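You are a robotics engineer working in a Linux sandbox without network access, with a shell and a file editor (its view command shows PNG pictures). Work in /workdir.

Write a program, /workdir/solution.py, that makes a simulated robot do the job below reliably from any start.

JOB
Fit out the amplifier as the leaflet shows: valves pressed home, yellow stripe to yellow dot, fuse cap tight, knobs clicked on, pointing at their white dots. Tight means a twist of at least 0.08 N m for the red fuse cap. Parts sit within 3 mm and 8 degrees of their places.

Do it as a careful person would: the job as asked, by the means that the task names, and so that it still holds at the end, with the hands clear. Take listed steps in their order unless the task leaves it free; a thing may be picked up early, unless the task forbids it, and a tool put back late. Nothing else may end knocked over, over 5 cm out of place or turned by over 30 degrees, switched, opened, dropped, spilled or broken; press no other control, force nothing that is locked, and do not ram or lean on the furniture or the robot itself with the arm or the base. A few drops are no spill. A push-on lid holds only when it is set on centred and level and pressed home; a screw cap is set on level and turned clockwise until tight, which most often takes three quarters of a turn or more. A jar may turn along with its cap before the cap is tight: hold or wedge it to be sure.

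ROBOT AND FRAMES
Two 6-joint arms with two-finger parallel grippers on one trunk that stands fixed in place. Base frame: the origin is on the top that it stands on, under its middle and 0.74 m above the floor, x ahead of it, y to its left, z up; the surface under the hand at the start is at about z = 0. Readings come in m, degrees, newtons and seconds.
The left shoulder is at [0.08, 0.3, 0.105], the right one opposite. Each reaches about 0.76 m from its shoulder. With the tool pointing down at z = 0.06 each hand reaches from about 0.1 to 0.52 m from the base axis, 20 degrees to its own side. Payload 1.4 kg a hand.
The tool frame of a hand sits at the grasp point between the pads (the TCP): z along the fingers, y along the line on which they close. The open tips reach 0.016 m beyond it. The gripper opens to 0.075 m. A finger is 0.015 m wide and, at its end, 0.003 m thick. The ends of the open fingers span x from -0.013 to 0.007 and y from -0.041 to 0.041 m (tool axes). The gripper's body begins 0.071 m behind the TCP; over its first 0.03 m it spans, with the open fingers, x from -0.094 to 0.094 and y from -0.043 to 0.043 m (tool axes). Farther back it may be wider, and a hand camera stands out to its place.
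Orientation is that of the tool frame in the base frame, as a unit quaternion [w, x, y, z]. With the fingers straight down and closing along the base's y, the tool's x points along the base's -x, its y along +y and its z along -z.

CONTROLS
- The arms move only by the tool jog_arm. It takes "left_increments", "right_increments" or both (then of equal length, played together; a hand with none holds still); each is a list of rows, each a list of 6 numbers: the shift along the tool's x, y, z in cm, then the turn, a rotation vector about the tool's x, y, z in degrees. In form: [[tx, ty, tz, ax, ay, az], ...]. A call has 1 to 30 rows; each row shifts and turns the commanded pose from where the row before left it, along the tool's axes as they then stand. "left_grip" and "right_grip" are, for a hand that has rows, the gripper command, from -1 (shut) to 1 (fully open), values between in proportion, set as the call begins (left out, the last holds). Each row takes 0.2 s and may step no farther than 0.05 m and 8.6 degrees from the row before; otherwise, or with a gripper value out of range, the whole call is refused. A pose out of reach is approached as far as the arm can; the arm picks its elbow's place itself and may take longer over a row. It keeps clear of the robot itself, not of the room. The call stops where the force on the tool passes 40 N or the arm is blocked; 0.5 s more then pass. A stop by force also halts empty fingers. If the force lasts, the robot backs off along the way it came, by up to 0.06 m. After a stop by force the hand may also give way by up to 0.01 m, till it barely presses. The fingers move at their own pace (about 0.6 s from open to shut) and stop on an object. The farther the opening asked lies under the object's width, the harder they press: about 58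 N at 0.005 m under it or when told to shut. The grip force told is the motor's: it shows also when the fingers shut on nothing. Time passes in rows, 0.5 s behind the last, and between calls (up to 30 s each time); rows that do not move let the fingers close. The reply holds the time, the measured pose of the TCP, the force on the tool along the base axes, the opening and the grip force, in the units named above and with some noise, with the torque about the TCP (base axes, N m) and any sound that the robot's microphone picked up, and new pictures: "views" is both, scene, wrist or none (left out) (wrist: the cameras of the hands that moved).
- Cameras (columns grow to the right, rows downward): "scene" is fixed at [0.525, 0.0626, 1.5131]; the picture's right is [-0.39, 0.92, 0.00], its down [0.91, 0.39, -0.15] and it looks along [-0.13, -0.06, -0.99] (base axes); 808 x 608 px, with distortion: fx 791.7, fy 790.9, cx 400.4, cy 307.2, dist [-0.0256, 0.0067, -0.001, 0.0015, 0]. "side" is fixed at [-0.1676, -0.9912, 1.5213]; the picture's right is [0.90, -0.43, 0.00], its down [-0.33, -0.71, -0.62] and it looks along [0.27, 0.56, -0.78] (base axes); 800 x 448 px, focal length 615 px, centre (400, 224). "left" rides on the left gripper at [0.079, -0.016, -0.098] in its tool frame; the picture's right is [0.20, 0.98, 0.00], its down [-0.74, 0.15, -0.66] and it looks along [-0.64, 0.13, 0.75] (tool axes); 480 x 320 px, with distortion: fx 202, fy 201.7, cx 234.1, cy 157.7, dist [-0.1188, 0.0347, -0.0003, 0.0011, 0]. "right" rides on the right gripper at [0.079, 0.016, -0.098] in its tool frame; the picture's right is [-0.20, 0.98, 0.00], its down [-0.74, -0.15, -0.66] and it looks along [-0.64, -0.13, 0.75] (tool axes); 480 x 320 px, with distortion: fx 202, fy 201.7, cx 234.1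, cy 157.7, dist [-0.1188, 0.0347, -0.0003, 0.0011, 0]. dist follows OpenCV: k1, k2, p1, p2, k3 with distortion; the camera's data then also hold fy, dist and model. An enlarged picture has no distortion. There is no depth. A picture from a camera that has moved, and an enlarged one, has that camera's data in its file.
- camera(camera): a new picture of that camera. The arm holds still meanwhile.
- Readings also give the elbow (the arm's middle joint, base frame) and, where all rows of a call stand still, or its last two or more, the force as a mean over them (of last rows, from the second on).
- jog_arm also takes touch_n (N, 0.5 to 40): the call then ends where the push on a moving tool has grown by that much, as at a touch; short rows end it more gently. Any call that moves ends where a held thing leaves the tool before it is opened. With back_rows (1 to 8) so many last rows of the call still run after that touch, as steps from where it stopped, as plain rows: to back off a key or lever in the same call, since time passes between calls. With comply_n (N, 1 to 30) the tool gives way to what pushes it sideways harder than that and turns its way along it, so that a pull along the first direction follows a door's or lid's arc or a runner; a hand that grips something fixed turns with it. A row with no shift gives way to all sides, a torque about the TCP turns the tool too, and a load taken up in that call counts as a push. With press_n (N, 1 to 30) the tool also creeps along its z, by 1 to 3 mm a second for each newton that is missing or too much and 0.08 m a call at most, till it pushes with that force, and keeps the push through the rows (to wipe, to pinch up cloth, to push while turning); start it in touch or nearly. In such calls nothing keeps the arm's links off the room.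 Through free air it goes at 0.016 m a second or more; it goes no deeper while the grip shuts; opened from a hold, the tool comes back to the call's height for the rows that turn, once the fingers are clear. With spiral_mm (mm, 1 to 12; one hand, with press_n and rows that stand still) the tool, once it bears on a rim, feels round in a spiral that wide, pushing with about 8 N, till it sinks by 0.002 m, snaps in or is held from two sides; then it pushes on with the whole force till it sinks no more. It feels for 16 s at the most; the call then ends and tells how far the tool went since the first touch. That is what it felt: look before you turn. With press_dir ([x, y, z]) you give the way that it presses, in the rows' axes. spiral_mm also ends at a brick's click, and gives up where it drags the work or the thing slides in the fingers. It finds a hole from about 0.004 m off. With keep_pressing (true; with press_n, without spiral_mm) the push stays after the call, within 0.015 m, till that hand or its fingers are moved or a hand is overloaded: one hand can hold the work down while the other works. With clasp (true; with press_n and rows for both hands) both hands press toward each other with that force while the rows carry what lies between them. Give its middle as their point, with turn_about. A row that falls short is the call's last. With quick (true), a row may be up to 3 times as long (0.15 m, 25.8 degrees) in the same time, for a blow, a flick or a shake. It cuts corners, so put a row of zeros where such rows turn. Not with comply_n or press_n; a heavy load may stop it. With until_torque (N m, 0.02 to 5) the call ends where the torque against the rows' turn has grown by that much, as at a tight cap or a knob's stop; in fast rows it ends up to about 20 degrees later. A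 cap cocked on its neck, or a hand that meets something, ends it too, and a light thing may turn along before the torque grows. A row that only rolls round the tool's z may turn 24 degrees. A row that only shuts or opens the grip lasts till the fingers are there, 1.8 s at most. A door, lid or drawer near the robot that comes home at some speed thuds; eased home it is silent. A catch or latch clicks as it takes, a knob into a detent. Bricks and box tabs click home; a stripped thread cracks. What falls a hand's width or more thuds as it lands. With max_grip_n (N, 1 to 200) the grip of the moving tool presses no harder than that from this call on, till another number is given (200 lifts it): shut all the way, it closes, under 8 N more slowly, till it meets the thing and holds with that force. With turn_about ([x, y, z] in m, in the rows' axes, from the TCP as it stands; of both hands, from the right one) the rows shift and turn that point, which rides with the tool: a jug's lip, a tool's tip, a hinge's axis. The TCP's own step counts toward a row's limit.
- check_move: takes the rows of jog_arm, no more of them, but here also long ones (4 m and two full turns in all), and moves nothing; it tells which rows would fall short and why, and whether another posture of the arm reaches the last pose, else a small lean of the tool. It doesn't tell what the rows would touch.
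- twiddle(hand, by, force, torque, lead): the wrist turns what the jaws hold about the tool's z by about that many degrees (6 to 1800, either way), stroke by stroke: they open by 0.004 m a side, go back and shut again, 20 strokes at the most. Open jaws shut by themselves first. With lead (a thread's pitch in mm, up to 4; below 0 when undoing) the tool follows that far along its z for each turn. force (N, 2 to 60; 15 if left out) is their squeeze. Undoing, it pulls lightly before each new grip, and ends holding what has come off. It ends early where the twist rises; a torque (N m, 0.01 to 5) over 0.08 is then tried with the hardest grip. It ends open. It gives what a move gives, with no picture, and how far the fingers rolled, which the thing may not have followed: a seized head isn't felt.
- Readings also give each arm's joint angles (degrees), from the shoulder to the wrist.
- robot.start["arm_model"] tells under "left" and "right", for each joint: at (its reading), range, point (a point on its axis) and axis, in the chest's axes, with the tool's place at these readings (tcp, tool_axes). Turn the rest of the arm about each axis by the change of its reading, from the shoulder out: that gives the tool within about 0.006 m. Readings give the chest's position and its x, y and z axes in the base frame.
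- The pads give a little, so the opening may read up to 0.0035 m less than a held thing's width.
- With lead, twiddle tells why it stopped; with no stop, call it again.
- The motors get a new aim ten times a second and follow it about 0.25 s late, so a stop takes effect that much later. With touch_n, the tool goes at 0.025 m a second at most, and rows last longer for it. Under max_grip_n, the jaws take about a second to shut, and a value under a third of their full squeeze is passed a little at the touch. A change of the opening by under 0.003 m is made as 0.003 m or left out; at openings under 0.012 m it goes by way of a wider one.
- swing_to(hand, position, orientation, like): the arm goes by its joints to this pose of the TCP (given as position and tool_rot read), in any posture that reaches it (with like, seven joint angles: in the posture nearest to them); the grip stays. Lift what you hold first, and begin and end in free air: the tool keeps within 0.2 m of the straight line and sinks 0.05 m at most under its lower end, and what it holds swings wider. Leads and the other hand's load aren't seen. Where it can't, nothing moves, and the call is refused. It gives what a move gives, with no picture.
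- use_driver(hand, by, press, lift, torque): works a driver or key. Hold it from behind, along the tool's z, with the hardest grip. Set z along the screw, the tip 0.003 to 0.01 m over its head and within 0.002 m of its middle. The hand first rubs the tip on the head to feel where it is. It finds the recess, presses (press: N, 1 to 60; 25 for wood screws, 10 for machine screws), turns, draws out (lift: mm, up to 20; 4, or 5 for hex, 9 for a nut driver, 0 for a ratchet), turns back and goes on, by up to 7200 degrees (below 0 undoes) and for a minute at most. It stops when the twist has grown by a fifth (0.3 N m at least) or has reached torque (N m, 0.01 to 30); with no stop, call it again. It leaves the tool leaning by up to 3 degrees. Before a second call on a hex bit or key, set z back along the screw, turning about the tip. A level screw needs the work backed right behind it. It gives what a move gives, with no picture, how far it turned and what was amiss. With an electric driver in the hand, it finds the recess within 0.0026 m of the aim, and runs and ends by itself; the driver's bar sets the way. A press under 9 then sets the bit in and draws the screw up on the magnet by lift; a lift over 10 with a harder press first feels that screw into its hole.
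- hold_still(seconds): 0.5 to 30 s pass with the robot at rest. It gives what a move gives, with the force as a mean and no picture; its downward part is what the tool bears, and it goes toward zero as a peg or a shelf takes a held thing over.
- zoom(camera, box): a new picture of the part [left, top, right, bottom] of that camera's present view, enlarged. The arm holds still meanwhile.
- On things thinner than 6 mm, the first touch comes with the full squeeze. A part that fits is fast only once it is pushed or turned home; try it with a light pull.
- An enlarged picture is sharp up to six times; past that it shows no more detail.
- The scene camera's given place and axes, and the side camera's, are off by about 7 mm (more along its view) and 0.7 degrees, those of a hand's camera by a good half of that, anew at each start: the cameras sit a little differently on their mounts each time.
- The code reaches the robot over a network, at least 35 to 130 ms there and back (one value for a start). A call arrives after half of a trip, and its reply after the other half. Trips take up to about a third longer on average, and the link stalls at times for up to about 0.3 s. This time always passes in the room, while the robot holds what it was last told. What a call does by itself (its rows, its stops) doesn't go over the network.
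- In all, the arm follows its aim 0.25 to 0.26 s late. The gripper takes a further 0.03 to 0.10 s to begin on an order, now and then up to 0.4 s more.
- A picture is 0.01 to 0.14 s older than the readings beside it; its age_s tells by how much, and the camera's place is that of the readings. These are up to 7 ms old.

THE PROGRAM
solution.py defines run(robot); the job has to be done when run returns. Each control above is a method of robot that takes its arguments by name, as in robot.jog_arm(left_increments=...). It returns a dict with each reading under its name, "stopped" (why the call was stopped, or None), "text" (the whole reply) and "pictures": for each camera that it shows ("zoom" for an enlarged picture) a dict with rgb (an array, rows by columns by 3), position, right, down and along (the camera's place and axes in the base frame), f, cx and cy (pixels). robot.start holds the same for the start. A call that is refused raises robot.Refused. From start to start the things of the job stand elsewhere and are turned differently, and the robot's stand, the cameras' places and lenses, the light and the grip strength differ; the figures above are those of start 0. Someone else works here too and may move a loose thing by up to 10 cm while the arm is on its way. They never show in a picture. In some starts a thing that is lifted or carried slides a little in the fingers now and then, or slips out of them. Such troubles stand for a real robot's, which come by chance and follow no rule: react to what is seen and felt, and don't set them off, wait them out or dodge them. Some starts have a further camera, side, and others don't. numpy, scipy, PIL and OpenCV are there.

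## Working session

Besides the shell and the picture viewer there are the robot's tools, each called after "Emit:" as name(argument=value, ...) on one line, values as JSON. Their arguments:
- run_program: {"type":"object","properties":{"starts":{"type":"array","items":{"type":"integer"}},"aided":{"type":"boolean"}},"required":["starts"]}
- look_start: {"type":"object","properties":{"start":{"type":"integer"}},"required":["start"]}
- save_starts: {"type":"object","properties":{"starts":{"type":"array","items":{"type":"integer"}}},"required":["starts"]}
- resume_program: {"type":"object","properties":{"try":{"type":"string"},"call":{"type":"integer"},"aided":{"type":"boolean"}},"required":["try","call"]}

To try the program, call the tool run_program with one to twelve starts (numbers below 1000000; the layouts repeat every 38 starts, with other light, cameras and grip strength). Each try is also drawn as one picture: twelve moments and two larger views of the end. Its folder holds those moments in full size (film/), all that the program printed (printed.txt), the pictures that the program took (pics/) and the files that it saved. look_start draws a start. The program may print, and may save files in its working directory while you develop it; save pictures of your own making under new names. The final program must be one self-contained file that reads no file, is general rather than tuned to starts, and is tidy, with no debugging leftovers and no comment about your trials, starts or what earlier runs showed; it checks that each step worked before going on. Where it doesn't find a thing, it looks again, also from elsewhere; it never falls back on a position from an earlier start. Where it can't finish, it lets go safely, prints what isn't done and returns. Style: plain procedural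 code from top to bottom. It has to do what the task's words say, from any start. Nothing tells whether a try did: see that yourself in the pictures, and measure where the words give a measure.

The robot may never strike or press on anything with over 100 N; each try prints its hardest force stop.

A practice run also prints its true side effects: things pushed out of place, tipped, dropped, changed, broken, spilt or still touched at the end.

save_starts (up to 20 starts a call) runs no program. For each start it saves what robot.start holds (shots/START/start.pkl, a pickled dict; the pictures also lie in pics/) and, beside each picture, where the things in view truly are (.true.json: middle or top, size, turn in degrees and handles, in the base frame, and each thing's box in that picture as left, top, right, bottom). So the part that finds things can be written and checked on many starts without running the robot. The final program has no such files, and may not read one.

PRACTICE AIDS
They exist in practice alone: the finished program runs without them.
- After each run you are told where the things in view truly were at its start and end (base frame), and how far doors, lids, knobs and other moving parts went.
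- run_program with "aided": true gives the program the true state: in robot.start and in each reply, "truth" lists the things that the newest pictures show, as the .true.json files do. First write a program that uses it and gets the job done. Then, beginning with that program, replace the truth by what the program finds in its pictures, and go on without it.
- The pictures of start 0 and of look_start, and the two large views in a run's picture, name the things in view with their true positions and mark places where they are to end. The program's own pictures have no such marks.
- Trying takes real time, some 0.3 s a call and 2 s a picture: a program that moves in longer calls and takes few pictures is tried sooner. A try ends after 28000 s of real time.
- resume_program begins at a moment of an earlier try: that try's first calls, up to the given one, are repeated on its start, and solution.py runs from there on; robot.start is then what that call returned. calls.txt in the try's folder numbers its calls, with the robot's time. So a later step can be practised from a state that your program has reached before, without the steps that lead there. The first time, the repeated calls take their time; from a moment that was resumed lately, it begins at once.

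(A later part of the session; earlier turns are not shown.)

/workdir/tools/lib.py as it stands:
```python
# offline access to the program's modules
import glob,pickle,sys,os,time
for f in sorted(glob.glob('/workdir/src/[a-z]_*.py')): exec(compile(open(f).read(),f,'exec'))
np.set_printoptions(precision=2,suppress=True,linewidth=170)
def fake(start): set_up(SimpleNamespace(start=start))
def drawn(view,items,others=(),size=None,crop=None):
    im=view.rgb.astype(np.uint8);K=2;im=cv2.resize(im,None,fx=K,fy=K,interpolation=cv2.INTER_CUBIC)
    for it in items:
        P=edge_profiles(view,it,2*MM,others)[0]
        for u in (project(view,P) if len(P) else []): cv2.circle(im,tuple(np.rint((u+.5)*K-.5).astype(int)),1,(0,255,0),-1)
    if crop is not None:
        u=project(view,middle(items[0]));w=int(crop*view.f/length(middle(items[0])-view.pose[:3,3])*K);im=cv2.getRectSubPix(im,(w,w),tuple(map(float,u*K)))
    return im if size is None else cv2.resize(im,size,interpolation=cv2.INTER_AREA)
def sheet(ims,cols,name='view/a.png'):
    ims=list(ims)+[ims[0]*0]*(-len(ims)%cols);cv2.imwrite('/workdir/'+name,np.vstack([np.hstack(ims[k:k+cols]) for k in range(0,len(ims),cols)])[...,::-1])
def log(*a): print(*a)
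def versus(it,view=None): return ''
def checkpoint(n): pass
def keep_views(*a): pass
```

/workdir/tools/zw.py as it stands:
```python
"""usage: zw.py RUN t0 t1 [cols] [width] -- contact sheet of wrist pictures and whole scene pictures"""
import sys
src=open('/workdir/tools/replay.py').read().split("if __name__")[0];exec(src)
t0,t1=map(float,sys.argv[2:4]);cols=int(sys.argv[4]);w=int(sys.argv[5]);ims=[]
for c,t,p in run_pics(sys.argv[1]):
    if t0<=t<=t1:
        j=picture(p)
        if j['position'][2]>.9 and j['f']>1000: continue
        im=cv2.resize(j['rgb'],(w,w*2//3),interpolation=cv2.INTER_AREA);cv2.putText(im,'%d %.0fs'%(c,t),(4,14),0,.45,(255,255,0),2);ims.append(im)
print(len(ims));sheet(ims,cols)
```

Emit:
run_program(starts=[308,309,310,311,312,313,314,315,316,317,318,319])

```text
start 308: the program ran to its end; ended at 1897 s after 1117 calls; force stops 1, the hardest at 40 N; side effects: none; picture: runs/054_start308/film.png
truly, at the start (base frame, m): amplifier chassis middle [0.315, 0.093, 0.052], turned -178.0 degrees; screening can middle [0.044, -0.13, 0.04], turned 103.0 degrees; screening can middle [0.233, -0.295, 0.04], turned 110.0 degrees; cartridge fuse middle [0.38, -0.182, 0.02], turned -117.0 degrees; tall valve middle [0.307, 0.468, 0.015], turned 7.0 degrees; tall valve middle [0.36, 0.319, 0.057], turned -90.0 degrees; tall valve middle [0.36, 0.385, 0.057], turned -90.0 degrees; tall valve middle [0.423, 0.466, 0.015], turned -121.0 degrees; fat valve middle [0.541, 0.398, 0.023], turned 140.0 degrees; short valve middle [0.239, 0.332, 0.016], turned 153.0 degrees; short valve middle [0.492, -0.205, 0.016], turned -47.0 degrees; red fuse cap middle [0.301, -0.209, 0.013], turned 0.0 degrees; cream knob middle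 [0.237, -0.06, 0.009], turned -71.0 degrees; cream knob middle [0.157, -0.107, 0.009], turned -29.0 degrees; cream knob middle [0.218, -0.211, 0.009], turned 149.0 degrees; large valve block middle [0.36, 0.352, 0.009], turned -90.0 degrees
truly, at the end (base frame, m): amplifier chassis middle [0.315, 0.093, 0.052], turned -178.0 degrees; screening can middle [0.437, 0.154, 0.092], turned -154.0 degrees; screening can middle [0.373, 0.151, 0.092], turned 95.0 degrees; tall valve middle [0.324, 0.086, 0.105], turned -178.0 degrees; tall valve middle [0.44, 0.089, 0.105], turned -179.0 degrees; tall valve middle [0.382, 0.087, 0.105], turned -179.0 degrees; tall valve middle [0.266, 0.084, 0.105], turned -178.0 degrees; fat valve middle [0.198, 0.081, 0.111], turned -178.0 degrees; short valve middle [0.374, 0.151, 0.089], turned 177.0 degrees; short valve middle [0.438, 0.153, 0.089], turned -180.0 degrees; red fuse cap middle [0.318, 0.15, 0.076], turned 71.0 degrees; cream knob middle [0.27, 0.148, 0.065], turned -180.0 degrees; cream knob middle [0.229, 0.147, 0.065], turned -178.0 degrees; cream knob middle [0.188, 0.146, 0.065], turned -178.0 degrees; brass thumb nut middle [0.212, 0.77, 0.008], turned -90.0 degrees
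329 s: fitted a tall valve
390 s: fitted a tall valve
558 s: fitted a tall valve
691 s: fitted a tall valve
857 s: fitted a fat valve
1010 s: fitted a short valve
1134 s: fitted a short valve
1181 s: fitted a screening can
1236 s: fitted a screening can
1272 s: fitted a fuse
1527 s: fitted a fuse cap
1652 s: the knob does not go in; looking again
1770 s: fitted a knob
1819 s: fitted a knob
1890 s: fitted a knob

start 309: the program ran to its end; ended at 1816 s after 1116 calls; force stops 0; side effects: none; picture: runs/054_start309/film.png
truly, at the start (base frame, m): amplifier chassis middle [0.385, 0.14, 0.052], turned -90.0 degrees; screening can middle [0.196, 0.129, 0.04], turned 9.0 degrees; screening can middle [0.277, -0.238, 0.04], turned 83.0 degrees; cartridge fuse middle [0.408, -0.201, 0.02], turned -70.0 degrees; tall valve middle [0.184, 0.526, 0.015], turned -177.0 degrees; tall valve middle [0.349, 0.361, 0.057], turned -87.0 degrees; tall valve middle [0.449, 0.537, 0.015], turned 60.0 degrees; tall valve middle [0.569, 0.297, 0.015], turned 156.0 degrees; fat valve middle [0.419, 0.364, 0.062], turned -87.0 degrees; short valve middle [0.279, 0.358, 0.041], turned -87.0 degrees; short valve middle [0.426, -0.117, 0.016], turned 59.0 degrees; red fuse cap middle [0.24, -0.133, 0.013], turned -145.0 degrees; cream knob middle [0.202, -0.001, 0.009], turned -88.0 degrees; cream knob middle [0.156, -0.067, 0.009], turned -7.0 degrees; cream knob middle [0.102, -0.035, 0.009], turned -111.0 degrees; large valve block middle [0.348, 0.394, 0.009], turned -87.0 degrees
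truly, at the end (base frame, m): amplifier chassis middle [0.385, 0.14, 0.052], turned -90.0 degrees; screening can middle [0.327, 0.264, 0.092], turned 142.0 degrees; screening can middle [0.328, 0.199, 0.092], turned -168.0 degrees; tall valve middle [0.391, 0.206, 0.105], turned -90.0 degrees; tall valve middle [0.391, 0.264, 0.105], turned -90.0 degrees; tall valve middle [0.391, 0.148, 0.105], turned -91.0 degrees; tall valve middle [0.392, 0.09, 0.105], turned -89.0 degrees; fat valve middle [0.393, 0.022, 0.111], turned -91.0 degrees; short valve middle [0.328, 0.264, 0.089], turned -90.0 degrees; short valve middle [0.329, 0.2, 0.089], turned -94.0 degrees; red fuse cap middle [0.328, 0.144, 0.076], turned -119.0 degrees; cream knob middle [0.328, 0.014, 0.065], turned -90.0 degrees; cream knob middle [0.328, 0.096, 0.065], turned -89.0 degrees; cream knob middle [0.328, 0.055, 0.065], turned -90.0 degrees
433 s: fitted a tall valve
545 s: fitted a tall valve
722 s: fitted a tall valve
894 s: fitted a tall valve
954 s: fitted a fat valve
1007 s: fitted a short valve
1212 s: fitted a short valve
1248 s: fitted a screening can
1292 s: fitted a screening can
1346 s: fitted a fuse
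1657 s: fitted a fuse cap
1698 s: fitted a knob
1754 s: fitted a knob
1805 s: fitted a knob

start 310: the program ran to its end; ended at 1859 s after 1073 calls; force stops 0; side effects: none; picture: runs/054_start310/film.png
truly, at the start (base frame, m): amplifier chassis middle [0.385, -0.06, 0.052], turned -90.0 degrees; screening can middle [0.403, -0.465, 0.04], turned -57.0 degrees; screening can middle [0.162, -0.136, 0.04], turned -124.0 degrees; cartridge fuse middle [0.408, -0.375, 0.02], turned -67.0 degrees; tall valve middle [0.229, 0.31, 0.015], turned 74.0 degrees; tall valve middle [0.295, 0.158, 0.057], turned -84.0 degrees; tall valve middle [0.44, 0.335, 0.015], turned -168.0 degrees; tall valve middle [0.463, 0.248, 0.015], turned 88.0 degrees; fat valve middle [0.629, 0.087, 0.023], turned 19.0 degrees; short valve middle [0.225, 0.15, 0.041], turned -84.0 degrees; short valve middle [0.482, -0.292, 0.016], turned -41.0 degrees; red fuse cap middle [0.312, -0.43, 0.013], turned -45.0 degrees; cream knob middle [0.222, -0.189, 0.009], turned -96.0 degrees; cream knob middle [0.296, -0.295, 0.009], turned -152.0 degrees; cream knob middle [0.162, -0.292, 0.009], turned 138.0 degrees; small valve block middle [0.395, -0.345, 0.009], turned -67.0 degrees
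truly, at the end (base frame, m): amplifier chassis middle [0.385, -0.06, 0.052], turned -90.0 degrees; screening can middle [0.327, 0.064, 0.092], turned -47.0 degrees; screening can middle [0.327, 0.001, 0.092], turned 144.0 degrees; tall valve middle [0.391, -0.11, 0.105], turned -89.0 degrees; tall valve middle [0.391, 0.064, 0.105], turned -90.0 degrees; tall valve middle [0.392, -0.052, 0.105], turned -90.0 degrees; tall valve middle [0.392, 0.006, 0.105], turned -91.0 degrees; fat valve middle [0.392, -0.178, 0.111], turned -90.0 degrees; short valve middle [0.328, 0.064, 0.089], turned -90.0 degrees; short valve middle [0.328, 0.0, 0.089], turned -92.0 degrees; red fuse cap middle [0.328, -0.056, 0.076], turned 45.0 degrees; cream knob middle [0.328, -0.145, 0.065], turned -90.0 degrees; cream knob middle [0.328, -0.104, 0.065], turned -91.0 degrees; cream knob middle [0.328, -0.186, 0.065], turned -91.0 degrees; brass thumb nut middle [0.212, 0.62, 0.008], turned -90.0 degrees; key stop rail middle [0.21, 0.79, 0.007], turned -90.0 degrees
340 s: fitted a tall valve
538 s: fitted a tall valve
710 s: fitted a tall valve
738 s: something is in the fingers' way, 6 mm off; looking again
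944 s: fitted a tall valve
1142 s: fitted a fat valve
1211 s: fitted a short valve
1333 s: fitted a short valve
1386 s: fitted a screening can
1423 s: fitted a screening can
1457 s: fitted a fuse
1708 s: fitted a fuse cap
1755 s: fitted a knob
1796 s: fitted a knob
1848 s: fitted a knob

start 311: the program ran to its end; ended at 1865 s after 1135 calls; force stops 0; side effects: none; picture: runs/054_start311/film.png
truly, at the start (base frame, m): amplifier chassis middle [0.291, -0.135, 0.052], turned -2.0 degrees; screening can middle [0.348, -0.463, 0.04], turned 128.0 degrees; screening can middle [0.101, -0.453, 0.04], turned -148.0 degrees; cartridge fuse middle [0.452, -0.45, 0.02], turned -76.0 degrees; tall valve middle [0.313, 0.293, 0.015], turned -79.0 degrees; tall valve middle [0.372, 0.046, 0.057], turned -94.0 degrees; tall valve middle [0.395, 0.212, 0.015], turned -18.0 degrees; tall valve middle [0.461, 0.232, 0.016], turned -95.0 degrees; fat valve middle [0.441, 0.041, 0.062], turned -94.0 degrees; short valve middle [0.17, 0.087, 0.016], turned 168.0 degrees; short valve middle [0.414, -0.332, 0.016], turned 133.0 degrees; red fuse cap middle [0.256, -0.427, 0.013], turned 118.0 degrees; cream knob middle [0.241, -0.328, 0.009], turned 30.0 degrees; cream knob middle [0.18, -0.314, 0.009], turned 162.0 degrees; cream knob middle [0.314, -0.524, 0.009], turned 114.0 degrees; white f key middle [0.39, 0.316, 0.011], turned -90.0 degrees
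truly, at the end (base frame, m): amplifier chassis middle [0.291, -0.135, 0.052], turned -2.0 degrees; screening can middle [0.165, -0.187, 0.092], turned -166.0 degrees; screening can middle [0.229, -0.19, 0.092], turned -100.0 degrees; tall valve middle [0.341, -0.129, 0.105], turned -6.0 degrees; tall valve middle [0.167, -0.124, 0.105], turned -3.0 degrees; tall valve middle [0.225, -0.125, 0.105], turned -3.0 degrees; tall valve middle [0.283, -0.127, 0.105], turned -4.0 degrees; fat valve middle [0.409, -0.132, 0.11], turned -3.0 degrees; short valve middle [0.165, -0.188, 0.089], turned -2.0 degrees; short valve middle [0.229, -0.19, 0.089], turned -2.0 degrees; red fuse cap middle [0.285, -0.191, 0.076], turned -30.0 degrees; cream knob middle [0.374, -0.194, 0.065], turned -1.0 degrees; cream knob middle [0.415, -0.196, 0.065], turned -2.0 degrees; cream knob middle [0.333, -0.193, 0.065], turned -2.0 degrees; brass thumb nut middle [0.212, 0.52, 0.008], turned -90.0 degrees; key stop rail middle [0.21, 0.69, 0.007], turned -90.0 degrees
319 s: fitted a tall valve
438 s: fitted a tall valve
644 s: fitted a tall valve
676 s: something is in the fingers' way, 16 mm off; looking again
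723 s: something is in the fingers' way, 5 mm off; looking again
872 s: fitted a tall valve
942 s: fitted a fat valve
1127 s: fitted a short valve
1315 s: fitted a short valve
1358 s: fitted a screening can
1402 s: fitted a screening can
1432 s: fitted a fuse
1438 s: the fuse cap is not where it was; looking again
1718 s: fitted a fuse cap
1762 s: fitted a knob
1809 s: fitted a knob
1858 s: fitted a knob

start 312: the program ran to its end; ended at 1675 s after 985 calls; force stops 3, the hardest at 40 N; side effects: none; picture: runs/054_start312/film.png
truly, at the start (base frame, m): amplifier chassis middle [0.385, -0.06, 0.052], turned -90.0 degrees; screening can middle [0.364, -0.479, 0.04], turned 9.0 degrees; screening can middle [0.362, -0.315, 0.04], turned -52.0 degrees; cartridge fuse middle [0.459, -0.352, 0.02], turned -72.0 degrees; tall valve middle [0.287, 0.326, 0.015], turned -26.0 degrees; tall valve middle [0.333, 0.161, 0.057], turned -87.0 degrees; tall valve middle [0.358, 0.289, 0.015], turned 63.0 degrees; tall valve middle [0.574, 0.264, 0.015], turned 19.0 degrees; fat valve middle [0.581, 0.06, 0.023], turned -63.0 degrees; short valve middle [0.263, 0.157, 0.041], turned -87.0 degrees; short valve middle [0.441, -0.295, 0.041], turned -72.0 degrees; red fuse cap middle [0.258, -0.291, 0.013], turned 69.0 degrees; cream knob middle [0.236, -0.151, 0.009], turned -70.0 degrees; cream knob middle [0.174, -0.253, 0.009], turned -112.0 degrees; cream knob middle [0.328, -0.374, 0.009], turned -70.0 degrees; small valve block middle [0.449, -0.321, 0.009], turned -72.0 degrees
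truly, at the end (base frame, m): amplifier chassis middle [0.385, -0.06, 0.052], turned -90.0 degrees; screening can middle [0.329, 0.0, 0.092], turned 44.0 degrees; screening can middle [0.329, 0.064, 0.092], turned -57.0 degrees; tall valve middle [0.392, -0.052, 0.105], turned -88.0 degrees; tall valve middle [0.392, 0.064, 0.105], turned -90.0 degrees; tall valve middle [0.392, 0.006, 0.105], turned -88.0 degrees; tall valve middle [0.392, -0.11, 0.105], turned -91.0 degrees; fat valve middle [0.392, -0.178, 0.111], turned -91.0 degrees; short valve middle [0.328, 0.0, 0.089], turned -90.0 degrees; short valve middle [0.328, 0.064, 0.089], turned -91.0 degrees; red fuse cap middle [0.328, -0.056, 0.076], turned 109.0 degrees; cream knob middle [0.328, -0.145, 0.065], turned -90.0 degrees; cream knob middle [0.328, -0.186, 0.065], turned -90.0 degrees; cream knob middle [0.328, -0.104, 0.065], turned -90.0 degrees; brass thumb nut middle [0.212, 0.62, 0.008], turned -90.0 degrees; key stop rail middle [0.21, 0.79, 0.007], turned -90.0 degrees
341 s: fitted a tall valve
538 s: fitted a tall valve
657 s: fitted a tall valve
830 s: fitted a tall valve
1042 s: fitted a fat valve
1107 s: fitted a short valve
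1175 s: fitted a short valve
1225 s: fitted a screening can
1266 s: fitted a screening can
1298 s: fitted a fuse
1536 s: fitted a fuse cap
1587 s: fitted a knob
1627 s: fitted a knob
1664 s: fitted a knob

start 313: the program ran to its end; ended at 2447 s after 1363 calls; force stops 0; side effects: none; picture: runs/054_start313/film.png
truly, at the start (base frame, m): amplifier chassis middle [0.394, 0.03, 0.052], turned -91.0 degrees; screening can middle [0.391, -0.199, 0.04], turned -141.0 degrees; screening can middle [0.238, 0.028, 0.04], turned -9.0 degrees; cartridge fuse middle [0.493, -0.277, 0.02], turned -78.0 degrees; tall valve middle [0.281, 0.428, 0.015], turned 73.0 degrees; tall valve middle [0.362, 0.215, 0.047], turned 72.0 degrees; tall valve middle [0.356, 0.411, 0.015], turned 164.0 degrees; tall valve middle [0.456, 0.417, 0.015], turned 58.0 degrees; fat valve middle [0.508, 0.321, 0.023], turned 88.0 degrees; short valve middle [0.2, 0.324, 0.016], turned 92.0 degrees; short valve middle [0.48, -0.218, 0.041], turned -78.0 degrees; red fuse cap middle [0.318, -0.195, 0.013], turned 0.0 degrees; cream knob middle [0.242, -0.154, 0.009], turned -38.0 degrees; cream knob middle [0.147, -0.037, 0.009], turned 6.0 degrees; cream knob middle [0.221, -0.242, 0.009], turned -48.0 degrees; large valve block middle [0.36, 0.302, 0.009], turned -90.0 degrees
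truly, at the end (base frame, m): amplifier chassis middle [0.394, 0.03, 0.052], turned -91.0 degrees; screening can middle [0.34, 0.156, 0.092], turned 179.0 degrees; screening can middle [0.339, 0.092, 0.092], turned 11.0 degrees; tall valve middle [0.402, 0.038, 0.105], turned -89.0 degrees; tall valve middle [0.404, 0.154, 0.105], turned -92.0 degrees; tall valve middle [0.403, 0.096, 0.105], turned -91.0 degrees; tall valve middle [0.399, -0.02, 0.105], turned -92.0 degrees; fat valve middle [0.398, -0.088, 0.11], turned -90.0 degrees; short valve middle [0.338, 0.091, 0.089], turned -91.0 degrees; short valve middle [0.34, 0.155, 0.089], turned -95.0 degrees; red fuse cap middle [0.337, 0.035, 0.076], turned 37.0 degrees; cream knob middle [0.335, -0.054, 0.065], turned -92.0 degrees; cream knob middle [0.336, -0.013, 0.065], turned -92.0 degrees; cream knob middle [0.334, -0.095, 0.065], turned -92.0 degrees; brass thumb nut middle [0.212, 0.72, 0.008], turned -90.0 degrees
560 s: fitted a tall valve
670 s: fitted a tall valve
792 s: fitted a tall valve
971 s: fitted a tall valve
1154 s: fitted a fat valve
1227 s: fitted a short valve
1406 s: fitted a short valve
1458 s: fitted a screening can
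1505 s: fitted a screening can
1549 s: fitted a fuse
1900 s: fitted a fuse cap
1944 s: fitted a knob
1976 s: the knob has slipped from the fingers; looking again
1977 s: the right arm stopped: stopped in row 1 (right hand): the held thing left the tool; the commanded pose is now the measured one; looking again
2062 s: fitted a knob
2361 s: no knob is to be seen; looking again
2440 s: fitted a knob

start 314: the program ran to its end; ended at 2074 s after 1317 calls; force stops 1, the hardest at 40 N; side effects: none; picture: runs/054_start314/film.png
truly, at the start (base frame, m): amplifier chassis middle [0.349, 0.066, 0.052], turned 1.0 degrees; screening can middle [0.297, -0.27, 0.04], turned -94.0 degrees; screening can middle [0.24, -0.183, 0.04], turned 88.0 degrees; cartridge fuse middle [0.442, -0.207, 0.02], turned -97.0 degrees; tall valve middle [0.208, 0.449, 0.016], turned 114.0 degrees; tall valve middle [0.374, 0.237, 0.015], turned -5.0 degrees; tall valve middle [0.346, 0.514, 0.015], turned 23.0 degrees; tall valve middle [0.604, 0.359, 0.015], turned 68.0 degrees; fat valve middle [0.543, 0.235, 0.023], turned -135.0 degrees; short valve middle [0.125, 0.311, 0.016], turned 8.0 degrees; short valve middle [0.449, -0.147, 0.041], turned -97.0 degrees; red fuse cap middle [0.336, -0.175, 0.013], turned -31.0 degrees; cream knob middle [0.258, -0.11, 0.009], turned -68.0 degrees; cream knob middle [0.122, -0.04, 0.009], turned 165.0 degrees; cream knob middle [0.098, -0.126, 0.009], turned -85.0 degrees; small valve block middle [0.446, -0.174, 0.009], turned -97.0 degrees
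truly, at the end (base frame, m): amplifier chassis middle [0.349, 0.066, 0.052], turned 1.0 degrees; screening can middle [0.297, -0.27, 0.04], turned -94.0 degrees; screening can middle [0.24, -0.183, 0.04], turned 88.0 degrees; cartridge fuse middle [0.442, -0.207, 0.02], turned -97.0 degrees; tall valve middle [0.225, 0.071, 0.105], turned 2.0 degrees; tall valve middle [0.341, 0.073, 0.105], turned -1.0 degrees; tall valve middle [0.283, 0.072, 0.105], turned 1.0 degrees; tall valve middle [0.399, 0.075, 0.105], turned 1.0 degrees; fat valve middle [0.467, 0.076, 0.111], turned 3.0 degrees; short valve middle [0.118, 0.307, 0.016], turned -4.0 degrees; short valve middle [0.226, 0.006, 0.089], turned 1.0 degrees; red fuse cap middle [0.336, -0.175, 0.013], turned -31.0 degrees; cream knob middle [0.258, -0.11, 0.009], turned -68.0 degrees; cream knob middle [0.122, -0.04, 0.009], turned 165.0 degrees; cream knob middle [0.098, -0.126, 0.009], turned -85.0 degrees; large valve block middle [0.327, 0.381, 0.009], turned -78.0 degrees
518 s: fitted a tall valve
682 s: fitted a tall valve
795 s: fitted a tall valve
983 s: fitted a tall valve
1101 s: the fat valve does not snap home; looking again
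1194 s: fitted a fat valve
1254 s: fitted a short valve
1312 s: no short valve is to be seen; looking again
1374 s: the left arm stopped: stopped in row 5 (left hand): the held thing left the tool; the commanded pose is now the measured one; looking again
1604 s: no short valve is to be seen; looking again
1849 s: no short valve is to be seen; looking again
2071 s: stopped, as no short valve is to be seen. Not fitted: short valve, screening can, screening can, fuse, fuse cap, knob, knob, knob.

start 315: the program ran to its end; ended at 2231 s after 1450 calls; force stops 0; side effects: none; picture: runs/054_start315/film.png
truly, at the start (base frame, m): amplifier chassis middle [0.456, 0.079, 0.052], turned -1.0 degrees; screening can middle [0.225, -0.275, 0.04], turned -175.0 degrees; screening can middle [0.261, -0.086, 0.04], turned -19.0 degrees; cartridge fuse middle [0.422, -0.297, 0.02], turned -82.0 degrees; tall valve middle [0.257, 0.432, 0.015], turned 4.0 degrees; tall valve middle [0.33, 0.266, 0.057], turned -89.0 degrees; tall valve middle [0.416, 0.438, 0.015], turned 127.0 degrees; tall valve middle [0.515, 0.41, 0.015], turned 165.0 degrees; fat valve middle [0.497, 0.27, 0.023], turned 132.0 degrees; short valve middle [0.26, 0.265, 0.041], turned -89.0 degrees; short valve middle [0.406, -0.109, 0.016], turned 142.0 degrees; red fuse cap middle [0.309, -0.273, 0.013], turned 85.0 degrees; cream knob middle [0.318, -0.152, 0.009], turned -35.0 degrees; cream knob middle [0.33, -0.075, 0.009], turned 80.0 degrees; cream knob middle [0.179, -0.192, 0.009], turned -94.0 degrees; small valve block middle [0.417, -0.265, 0.009], turned -82.0 degrees
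truly, at the end (base frame, m): amplifier chassis middle [0.456, 0.079, 0.052], turned -1.0 degrees; screening can middle [0.395, 0.023, 0.092], turned -111.0 degrees; screening can middle [0.331, 0.025, 0.092], turned 24.0 degrees; tall valve middle [0.391, 0.087, 0.105], turned -2.0 degrees; tall valve middle [0.333, 0.089, 0.105], turned -1.0 degrees; tall valve middle [0.449, 0.086, 0.105], turned -2.0 degrees; tall valve middle [0.507, 0.085, 0.105], turned 0.0 degrees; fat valve middle [0.574, 0.083, 0.111], turned 0.0 degrees; short valve middle [0.331, 0.024, 0.089], turned 0.0 degrees; short valve middle [0.395, 0.023, 0.089], turned 0.0 degrees; red fuse cap middle [0.451, 0.022, 0.076], turned -116.0 degrees; cream knob middle [0.54, 0.02, 0.065], turned -2.0 degrees; cream knob middle [0.499, 0.021, 0.065], turned -2.0 degrees; cream knob middle [0.581, 0.019, 0.065], turned 0.0 degrees; brass thumb nut middle [0.212, 0.72, 0.008], turned -90.0 degrees
334 s: fitted a tall valve
443 s: fitted a tall valve
638 s: fitted a tall valve
819 s: fitted a tall valve
1050 s: fitted a fat valve
1120 s: fitted a short valve
1309 s: fitted a short valve
1354 s: fitted a screening can
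1413 s: fitted a screening can
1489 s: fitted a fuse
2027 s: fitted a fuse cap
2088 s: fitted a knob
2157 s: fitted a knob
2220 s: fitted a knob

start 316: the program ran to its end; ended at 1569 s after 919 calls; force stops 0; side effects: kb c was pushed out of place; picture: runs/054_start316/film.png
truly, at the start (base frame, m): amplifier chassis middle [0.476, 0.043, 0.052], turned -173.0 degrees; screening can middle [0.231, -0.066, 0.04], turned -78.0 degrees; screening can middle [0.166, -0.077, 0.04], turned 171.0 degrees; cartridge fuse middle [0.447, -0.311, 0.02], turned -75.0 degrees; tall valve middle [0.188, 0.298, 0.015], turned 72.0 degrees; tall valve middle [0.36, 0.219, 0.057], turned -90.0 degrees; tall valve middle [0.491, 0.387, 0.015], turned -70.0 degrees; tall valve middle [0.539, 0.297, 0.015], turned -95.0 degrees; fat valve middle [0.43, 0.219, 0.062], turned -90.0 degrees; short valve middle [0.29, 0.219, 0.041], turned -90.0 degrees; short valve middle [0.404, -0.152, 0.016], turned 86.0 degrees; red fuse cap middle [0.225, -0.256, 0.013], turned 13.0 degrees; cream knob middle [0.28, -0.162, 0.009], turned 25.0 degrees; cream knob middle [0.33, -0.136, 0.009], turned -149.0 degrees; cream knob middle [0.256, -0.34, 0.009], turned 122.0 degrees; large valve block middle [0.36, 0.252, 0.009], turned -90.0 degrees
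truly, at the end (base frame, m): amplifier chassis middle [0.476, 0.043, 0.052], turned -173.0 degrees; screening can middle [0.593, 0.114, 0.092], turned 14.0 degrees; screening can middle [0.528, 0.107, 0.092], turned -103.0 degrees; cartridge fuse middle [0.11, -0.049, 0.003], turned 129.0 degrees; tall valve middle [0.427, 0.03, 0.105], turned -173.0 degrees; tall valve middle [0.6, 0.051, 0.105], turned -172.0 degrees; tall valve middle [0.542, 0.044, 0.105], turned -170.0 degrees; tall valve middle [0.485, 0.037, 0.105], turned -172.0 degrees; fat valve middle [0.359, 0.021, 0.111], turned -174.0 degrees; short valve middle [0.592, 0.114, 0.089], turned -172.0 degrees; short valve middle [0.528, 0.107, 0.089], turned -172.0 degrees; red fuse cap middle [0.225, -0.256, 0.013], turned 13.0 degrees; cream knob middle [0.28, -0.162, 0.009], turned 25.0 degrees; cream knob middle [0.33, -0.136, 0.009], turned -149.0 degrees; cream knob middle [0.256, -0.34, 0.009], turned 122.0 degrees; brass thumb nut middle [0.212, 0.67, 0.008], turned -90.0 degrees
311 s: fitted a tall valve
463 s: fitted a tall valve
582 s: fitted a tall valve
693 s: fitted a tall valve
756 s: fitted a fat valve
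828 s: fitted a short valve
1026 s: fitted a short valve
1073 s: fitted a screening can
1120 s: fitted a screening can
1162 s: the fuse does not go down; looking again
1201 s: the fuse does not go down; looking again
1278 s: the fuse does not go in; looking again
1321 s: the fuse is not where it was; looking again
1418 s: something is in the fingers' way, 7 mm off; looking again
1420 s: the left arm stopped: stopped in row 4 (left hand): the held thing left the tool; the commanded pose is now the measured one; looking again
1495 s: the fingers did not close on the fuse; looking again
1563 s: stopped, as the fuse is not where it was. Not fitted: fuse, fuse cap, knob, knob, knob.

start 317: the program ran to its end; ended at 2840 s after 1672 calls; force stops 0; side effects: none; picture: runs/054_start317/film.png
truly, at the start (base frame, m): amplifier chassis middle [0.352, -0.345, 0.052], turned -88.0 degrees; screening can middle [0.121, -0.51, 0.04], turned -93.0 degrees; screening can middle [0.342, -0.689, 0.04], turned 47.0 degrees; cartridge fuse middle [0.434, -0.643, 0.02], turned -95.0 degrees; tall valve middle [0.242, 0.016, 0.015], turned 84.0 degrees; tall valve middle [0.36, -0.131, 0.057], turned -90.0 degrees; tall valve middle [0.372, 0.019, 0.015], turned -41.0 degrees; tall valve middle [0.465, 0.04, 0.015], turned 153.0 degrees; fat valve middle [0.548, -0.104, 0.023], turned 169.0 degrees; short valve middle [0.138, -0.195, 0.016], turned 180.0 degrees; short valve middle [0.383, -0.61, 0.018], turned 175.0 degrees; red fuse cap middle [0.199, -0.634, 0.013], turned 89.0 degrees; cream knob middle [0.28, -0.573, 0.009], turned -63.0 degrees; cream knob middle [0.106, -0.415, 0.009], turned -143.0 degrees; cream knob middle [0.116, -0.593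, 0.009], turned -36.0 degrees; black key middle [0.416, 0.293, 0.017], turned -90.0 degrees
truly, at the end (base frame, m): amplifier chassis middle [0.352, -0.345, 0.052], turned -88.0 degrees; screening can middle [0.294, -0.287, 0.092], turned -10.0 degrees; screening can middle [0.292, -0.222, 0.092], turned -160.0 degrees; tall valve middle [0.358, -0.279, 0.105], turned -89.0 degrees; tall valve middle [0.355, -0.221, 0.105], turned -89.0 degrees; tall valve middle [0.36, -0.395, 0.105], turned -89.0 degrees; tall valve middle [0.359, -0.337, 0.105], turned -90.0 degrees; fat valve middle [0.362, -0.463, 0.111], turned -86.0 degrees; short valve middle [0.293, -0.286, 0.089], turned -89.0 degrees; short valve middle [0.292, -0.222, 0.089], turned -88.0 degrees; red fuse cap middle [0.295, -0.342, 0.076], turned 145.0 degrees; cream knob middle [0.296, -0.39, 0.065], turned -87.0 degrees; cream knob middle [0.298, -0.472, 0.065], turned -88.0 degrees; cream knob middle [0.297, -0.431, 0.065], turned -88.0 degrees; key stop rail middle [0.21, 0.49, 0.007], turned -90.0 degrees; brass thumb nut middle [0.212, 0.32, 0.008], turned -90.0 degrees
1146 s: fitted a tall valve
1253 s: fitted a tall valve
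1377 s: fitted a tall valve
1377 s: no tall valve is to be seen; looking again
1596 s: fitted a tall valve
1813 s: fitted a fat valve
1845 s: the left arm stopped: row 2 (row 2: the arm would meet the robot's body; short by 0.005 m and 0.0 degrees); looking again
2065 s: fitted a short valve
2294 s: fitted a short valve
2333 s: fitted a screening can
2371 s: fitted a screening can
2408 s: fitted a fuse
2708 s: fitted a fuse cap
2749 s: fitted a knob
2790 s: fitted a knob
2835 s: fitted a knob

start 318: the program ran to its end; ended at 1458 s after 919 calls; force stops 0; side effects: none; picture: runs/054_start318/film.png
truly, at the start (base frame, m): amplifier chassis middle [0.38, -0.056, 0.052], turned -87.0 degrees; screening can middle [0.492, -0.286, 0.04], turned -20.0 degrees; screening can middle [0.288, -0.417, 0.04], turned 62.0 degrees; cartridge fuse middle [0.42, -0.368, 0.02], turned -86.0 degrees; tall valve middle [0.298, 0.338, 0.015], turned 126.0 degrees; tall valve middle [0.36, 0.169, 0.057], turned -90.0 degrees; tall valve middle [0.36, 0.235, 0.057], turned -90.0 degrees; tall valve middle [0.483, 0.313, 0.015], turned -94.0 degrees; fat valve middle [0.586, 0.119, 0.023], turned 150.0 degrees; short valve middle [0.29, 0.169, 0.041], turned -90.0 degrees; short valve middle [0.415, -0.309, 0.041], turned -86.0 degrees; red fuse cap middle [0.346, -0.332, 0.013], turned -59.0 degrees; cream knob middle [0.137, -0.236, 0.009], turned -160.0 degrees; cream knob middle [0.215, -0.185, 0.009], turned -49.0 degrees; cream knob middle [0.211, -0.323, 0.009], turned 9.0 degrees; small valve block middle [0.417, -0.335, 0.009], turned -86.0 degrees
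truly, at the end (base frame, m): amplifier chassis middle [0.38, -0.056, 0.052], turned -87.0 degrees; screening can middle [0.32, 0.001, 0.092], turned -13.0 degrees; screening can middle [0.317, 0.066, 0.092], turned 105.0 degrees; tall valve middle [0.387, -0.047, 0.105], turned -88.0 degrees; tall valve middle [0.382, 0.068, 0.105], turned -89.0 degrees; tall valve middle [0.384, 0.011, 0.105], turned -87.0 degrees; tall valve middle [0.389, -0.105, 0.105], turned -87.0 degrees; fat valve middle [0.392, -0.173, 0.111], turned -87.0 degrees; short valve middle [0.317, 0.065, 0.089], turned -88.0 degrees; short valve middle [0.32, 0.001, 0.089], turned -87.0 degrees; red fuse cap middle [0.323, -0.054, 0.076], turned 33.0 degrees; cream knob middle [0.329, -0.184, 0.065], turned -87.0 degrees; cream knob middle [0.327, -0.143, 0.065], turned -87.0 degrees; cream knob middle [0.325, -0.102, 0.065], turned -89.0 degrees; brass thumb nut middle [0.212, 0.62, 0.008], turned -90.0 degrees
360 s: fitted a tall valve
423 s: fitted a tall valve
543 s: fitted a tall valve
654 s: fitted a tall valve
794 s: fitted a fat valve
862 s: fitted a short valve
929 s: fitted a short valve
969 s: fitted a screening can
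1008 s: fitted a screening can
1041 s: fitted a fuse
1288 s: fitted a fuse cap
1340 s: fitted a knob
1380 s: fitted a knob
1448 s: fitted a knob

start 319: the program ran to its end; ended at 997 s after 591 calls; force stops 0; side effects: none; picture: runs/054_start319/film.png
truly, at the start (base frame, m): amplifier chassis middle [0.5, 0.193, 0.052], turned 180.0 degrees; screening can middle [0.247, 0.085, 0.04], turned 150.0 degrees; screening can middle [0.486, -0.229, 0.04], turned 103.0 degrees; cartridge fuse middle [0.384, -0.106, 0.02], turned -120.0 degrees; tall valve middle [0.238, 0.512, 0.015], turned -52.0 degrees; tall valve middle [0.339, 0.368, 0.057], turned -90.0 degrees; tall valve middle [0.512, 0.533, 0.015], turned -149.0 degrees; tall valve middle [0.628, 0.412, 0.015], turned 58.0 degrees; fat valve middle [0.538, 0.361, 0.023], turned -47.0 degrees; short valve middle [0.269, 0.367, 0.041], turned -90.0 degrees; short valve middle [0.504, -0.112, 0.016], turned 3.0 degrees; red fuse cap middle [0.262, -0.068, 0.013], turned 97.0 degrees; cream knob middle [0.314, -0.039, 0.009], turned 49.0 degrees; cream knob middle [0.184, 0.105, 0.009], turned -96.0 degrees; cream knob middle [0.207, -0.108, 0.009], turned 176.0 degrees; large valve block middle [0.339, 0.401, 0.009], turned -90.0 degrees
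truly, at the end (base frame, m): amplifier chassis middle [0.5, 0.193, 0.052], turned 180.0 degrees; screening can middle [0.247, 0.085, 0.04], turned 150.0 degrees; screening can middle [0.486, -0.229, 0.04], turned 103.0 degrees; cartridge fuse middle [0.38, -0.104, 0.02], turned -114.0 degrees; tall valve middle [0.4, -0.046, 0.057], turned 142.0 degrees; tall valve middle [0.624, 0.186, 0.105], turned -179.0 degrees; tall valve middle [0.512, 0.533, 0.015], turned -149.0 degrees; tall valve middle [0.628, 0.412, 0.015], turned 58.0 degrees; fat valve middle [0.538, 0.361, 0.023], turned -47.0 degrees; short valve middle [0.269, 0.367, 0.041], turned -90.0 degrees; short valve middle [0.504, -0.112, 0.016], turned 3.0 degrees; red fuse cap middle [0.262, -0.068, 0.013], turned 97.0 degrees; cream knob middle [0.314, -0.039, 0.009], turned 49.0 degrees; cream knob middle [0.184, 0.105, 0.009], turned -96.0 degrees; cream knob middle [0.207, -0.108, 0.009], turned 176.0 degrees
289 s: fitted a tall valve
989 s: stopped, as no grip takes the tall valve to its seat. Not fitted: tall valve, tall valve, tall valve, fat valve, short valve, short valve, screening can, screening can, fuse, fuse cap, knob, knob, knob.
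```

Emit:
save_starts(starts=[314,316,319,317])

```text
shots/314: start.pkl, pics/000_scene.true.json, pics/000_right.true.json, pics/000_left.true.json, pics/000_side.true.json
shots/316: start.pkl, pics/000_scene.true.json, pics/000_right.true.json, pics/000_left.true.json, pics/000_side.true.json
shots/319: start.pkl, pics/000_scene.true.json, pics/000_right.true.json, pics/000_left.true.json, pics/000_side.true.json
shots/317: start.pkl, pics/000_scene.true.json, pics/000_right.true.json, pics/000_left.true.json, pics/000_side.true.json
```

```bash
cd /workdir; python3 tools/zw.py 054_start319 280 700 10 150
```

```text
36
```

View /workdir/view/a.png

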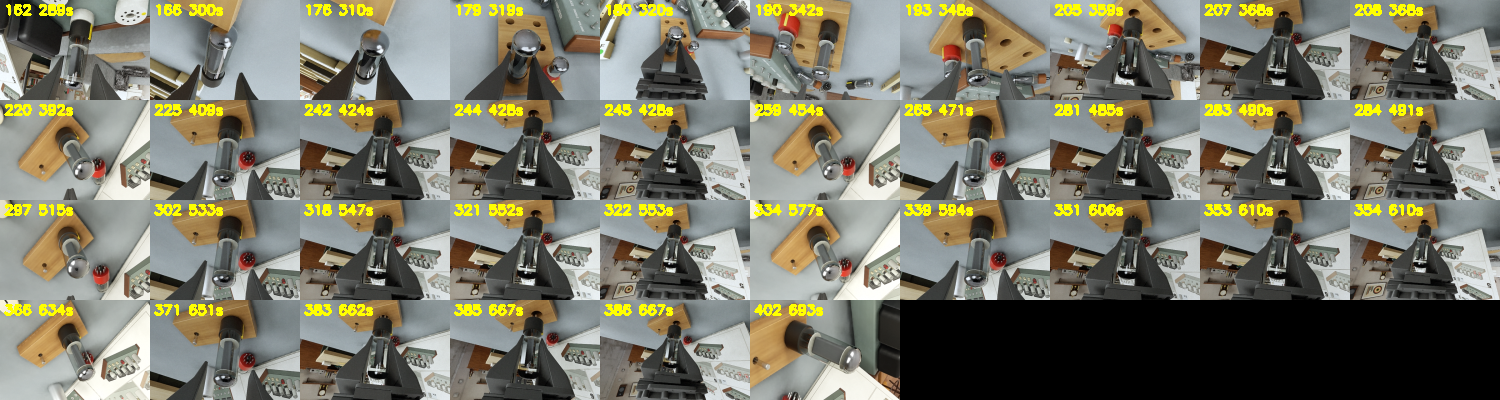

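```bash
cd /workdir; export OMP_NUM_THREADS=1 OPENBLAS_NUM_THREADS=1; (timeout 550 python3 tools/replay.py 054_start319 > /tmp/r319.txt 2>&1 &  timeout 550 python3 tools/replay.py 054_start314 > /tmp/r314.txt 2>&1; wait);  (timeout 250 python3 tools/replay.py 054_start316 > /tmp/r316.txt 2>&1 &  timeout 250 python3 tools/replay.py 054_start317 > /tmp/r317.txt 2>&1; wait); for n in 319 314 316 317; do echo == $n; sed 's/np.float[0-9]*//g; s/\([0-9]\.[0-9][0-9]\)[0-9]*/\1/g' /tmp/r$n.txt | grep -v "inspect \(knob\|can\|cap\)\|^   \(knob\|can\|cap\)" | cut -c1-110; done
```

```text
== 319
[67] calibrated
[85] scan scene ta61 kn71 kn70 ca52 fa67 kn67 fu67 ca51 ta62 ta62 ca61 sh60 ta55 sh56 missing []
[89] inspect tall 2 [(0.63)] 0.63 rough ((1.0), (0.16), 89)  
[93] inspect tall 2 [(0.56)] 0.56 exact ((1.0), (0.77), -6)  
[97] inspect tall 2 [(0.59)] 0.59 unseen ((0.65), (0.09), 94)  
[101] inspect fat 2 [(0.64)] 0.64 unseen ((0.0), (-0.5), 0)  
[103] inspect tall 1 [(0.64), (0.35), (0.41)] 0.64 exact ((1.0), (0.59), 90)  
[105] inspect short 1 [(0.32), (0.67), (0.34)] 0.67 exact ((1.0), (0.7), 90)  
[119] inspect short 2 [(0.57)] 0.58 unseen ((0.26), (0.04), 90)  
[121] inspect fuse 1 [(0.61)] 0.61 unseen 0  
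   small block [39.05 -6.21  0.9 ] lean 0 unseen scan 0.74 
   large block [32.58 41.55  0.9 ] lean 0 unseen scan 0.64 
   tall [32.67 38.15  6.35] lean 0 exact scan 0.61 [(0.63), (0.34), (0.41)]
   fat [52.14 37.17  2.17] lean 97 unseen scan 0.67 [(0.64)]
   fuse [37.41 -9.09  2.  ] lean 0 unseen scan 0.67 [(0.60)]
   tall [62.31 42.56  1.4 ] lean 92 unseen scan 0.63 [(0.58)]
   tall [22.56 51.94  1.58] lean 91 rough scan 0.62 [(0.62)]
   short [ 49.96 -10.18   1.41] lean 96 unseen scan 0.61 [(0.57)]
   tall [49.56 55.4   1.49] lean 91 exact scan 0.55 [(0.55)]
   short [25.74 38.07  4.7 ] lean 0 exact scan 0.57 [(0.32), (0.67), (0.34)]
== 314
[67] calibrated
[86] scan scene sh70 ca60 ca59 kn73 kn70 kn69 fa67 ta66 ta65 ca65 fu64 ta61 ta46 missing ['short']
[90] inspect tall 2 [(0.59)] 0.59 exact ((1.0), (0.17), 19)  
diverged at call 98 (left, off 0.05)
   large block [35.08 36.74  0.9 ] lean 0 unseen scan 0.78 
   small block [ 46.84 -18.81   0.9 ] lean 0 unseen scan 0.58 
   short [ 47.17 -16.14   4.7 ] lean 0 unseen scan 0.71 
   fat [56.1  22.45  2.31] lean 98 unseen scan 0.68 
   tall [63.6  34.25  1.49] lean 93 rough scan 0.66 [(0.58)]
   tall [39.97 21.72  1.4 ] lean 87 unseen scan 0.66 
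   fuse [ 45.85 -22.09   2.  ] lean 0 unseen scan 0.65 
   tall [37.02 50.83  1.64] lean 91 exact scan 0.62 [(0.59)]
   tall [14.75 27.05  5.21] lean 23 unseen scan 0.46 
== 316
[65] calibrated
[83] scan scene ta72 sh64 ta64 ca64 kn79 ca62 kn75 fu71 kn71 ta65 sh65 ca63 ta61 missing ['fat']
[89] inspect tall 3 [(0.65)] 0.65 exact ((1.0), (0.34), -8)  
[93] inspect tall 2 [(0.67)] 0.67 exact ((1.0), (0.47), -7)  
[95] inspect fat 1 [(0.4), (0.34), (0.6)] 0.6 exact ((1.0), (0.66), 90)  
[97] inspect short 1 [(0.32), (0.71), (0.34)] 0.71 exact ((1.0), (0.62), 90)  
[99] inspect tall 1 [(0.67), (0.37), (0.37)] 0.67 exact ((1.0), (0.61), 90)  
[110] inspect short 2 [(0.63)] 0.63 exact ((1.0), (0.64), 83)  
[116] inspect fuse 1 [(0.65)] 0.65 unseen 0  
[133] scan scene ta58 missing []
[138] inspect tall 2 [(0.57)] 0.57 unseen ((0.0), (-0.93), 0)  
   small block [ 42.56 -27.92   0.9 ] lean 0 unseen scan 0.74 
   large block [35.24 25.23  0.9 ] lean 0 unseen scan 0.62 
   tall [35.24 21.89  6.35] lean 0 exact scan 0.72 [(0.66), (0.37), (0.37)]
   short [28.2  21.89  4.7 ] lean 0 exact scan 0.65 [(0.31), (0.71), (0.34)]
   fat [42.24 21.78  6.9 ] lean 0 exact scan 0.64 [(0.39), (0.33), (0.60)]
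   fuse [ 43.38 -31.43   2.  ] lean 0 unseen scan 0.72 [(0.65)]
   tall [52.62 29.48  1.42] lean 91 exact scan 0.65 [(0.67)]
   short [ 39.87 -14.99   1.47] lean 96 exact scan 0.65 [(0.62)]
   tall [47.95 38.17  1.52] lean 91 exact scan 0.61 [(0.64)]
   tall [18.62 30.12  1.38] lean 93 unseen scan 0.59 [(0.56)]
== 317
[71] calibrated
[89] scan scene ta72 kn77 kn74 ca58 fu73 sh72 kn71 ca55 ta69 ca68 ta67 ta65 fa61 sh45 missing []
[96] inspect short 3 [(0.3)] 0.3 unseen ((0.0), (-0.83), 0)  
[104] inspect tall 3 [(0.41)] 0.41 unseen ((0.05), (0.91), 154)  
[108] inspect tall 2 [(0.53)] 0.59 exact ((1.0), (0.74), 84)  
[112] inspect tall 2 [(0.57)] 0.56 exact ((0.55), (0.23), 25)  
[115] inspect tall 1 [(0.68), (0.36), (0.42)] 0.68 exact ((1.0), (0.76), 91)  
[119] inspect fat 2 [(0.57)] 0.57 exact ((0.99), (0.35), 1)  
[133] inspect short 2 [(0.6)] 0.6 unseen ((0.5), (0.04), 93)  
[137] inspect fuse 1 [(0.7)] 0.7 unseen 0  
[156] scan scene sh64 ta45 missing []
[161] inspect short 2 [(0.73)] 0.73 rough ((0.91), (0.03), 86)  
[166] inspect tall 2 [(0.07)] 0.07 unseen ((0.0), (-0.49), 0)  
[178] scan right  missing ['tall']
diverged at call 180 (right, off 0.25)
   small block [ 41.54 -59.88   0.9 ] lean 0 unseen scan 0.75 
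   large block [33.32 -8.74  0.9 ] lean 0 unseen scan 0.73 
   tall [ 33.33 -11.96   6.35] lean 0 exact scan 0.73 [(0.68), (0.36), (0.41)]
   fuse [ 41.41 -63.41   2.  ] lean 0 unseen scan 0.73 [(0.70)]
   short [ 35.7  -60.05   1.64] lean 99 unseen scan 0.72 [(0.60)]
   tall [44.05  5.89  1.65] lean 93 exact scan 0.67 [(0.56)]
   tall [22.33  2.6   1.79] lean 91 exact scan 0.66 [(0.52)]
   fat [52.19 -8.35  2.28] lean 97 exact scan 0.61 [(0.56)]
   short [ 11.01 -17.97   1.6 ] lean 96 rough scan 0.65 [(0.72)]
```

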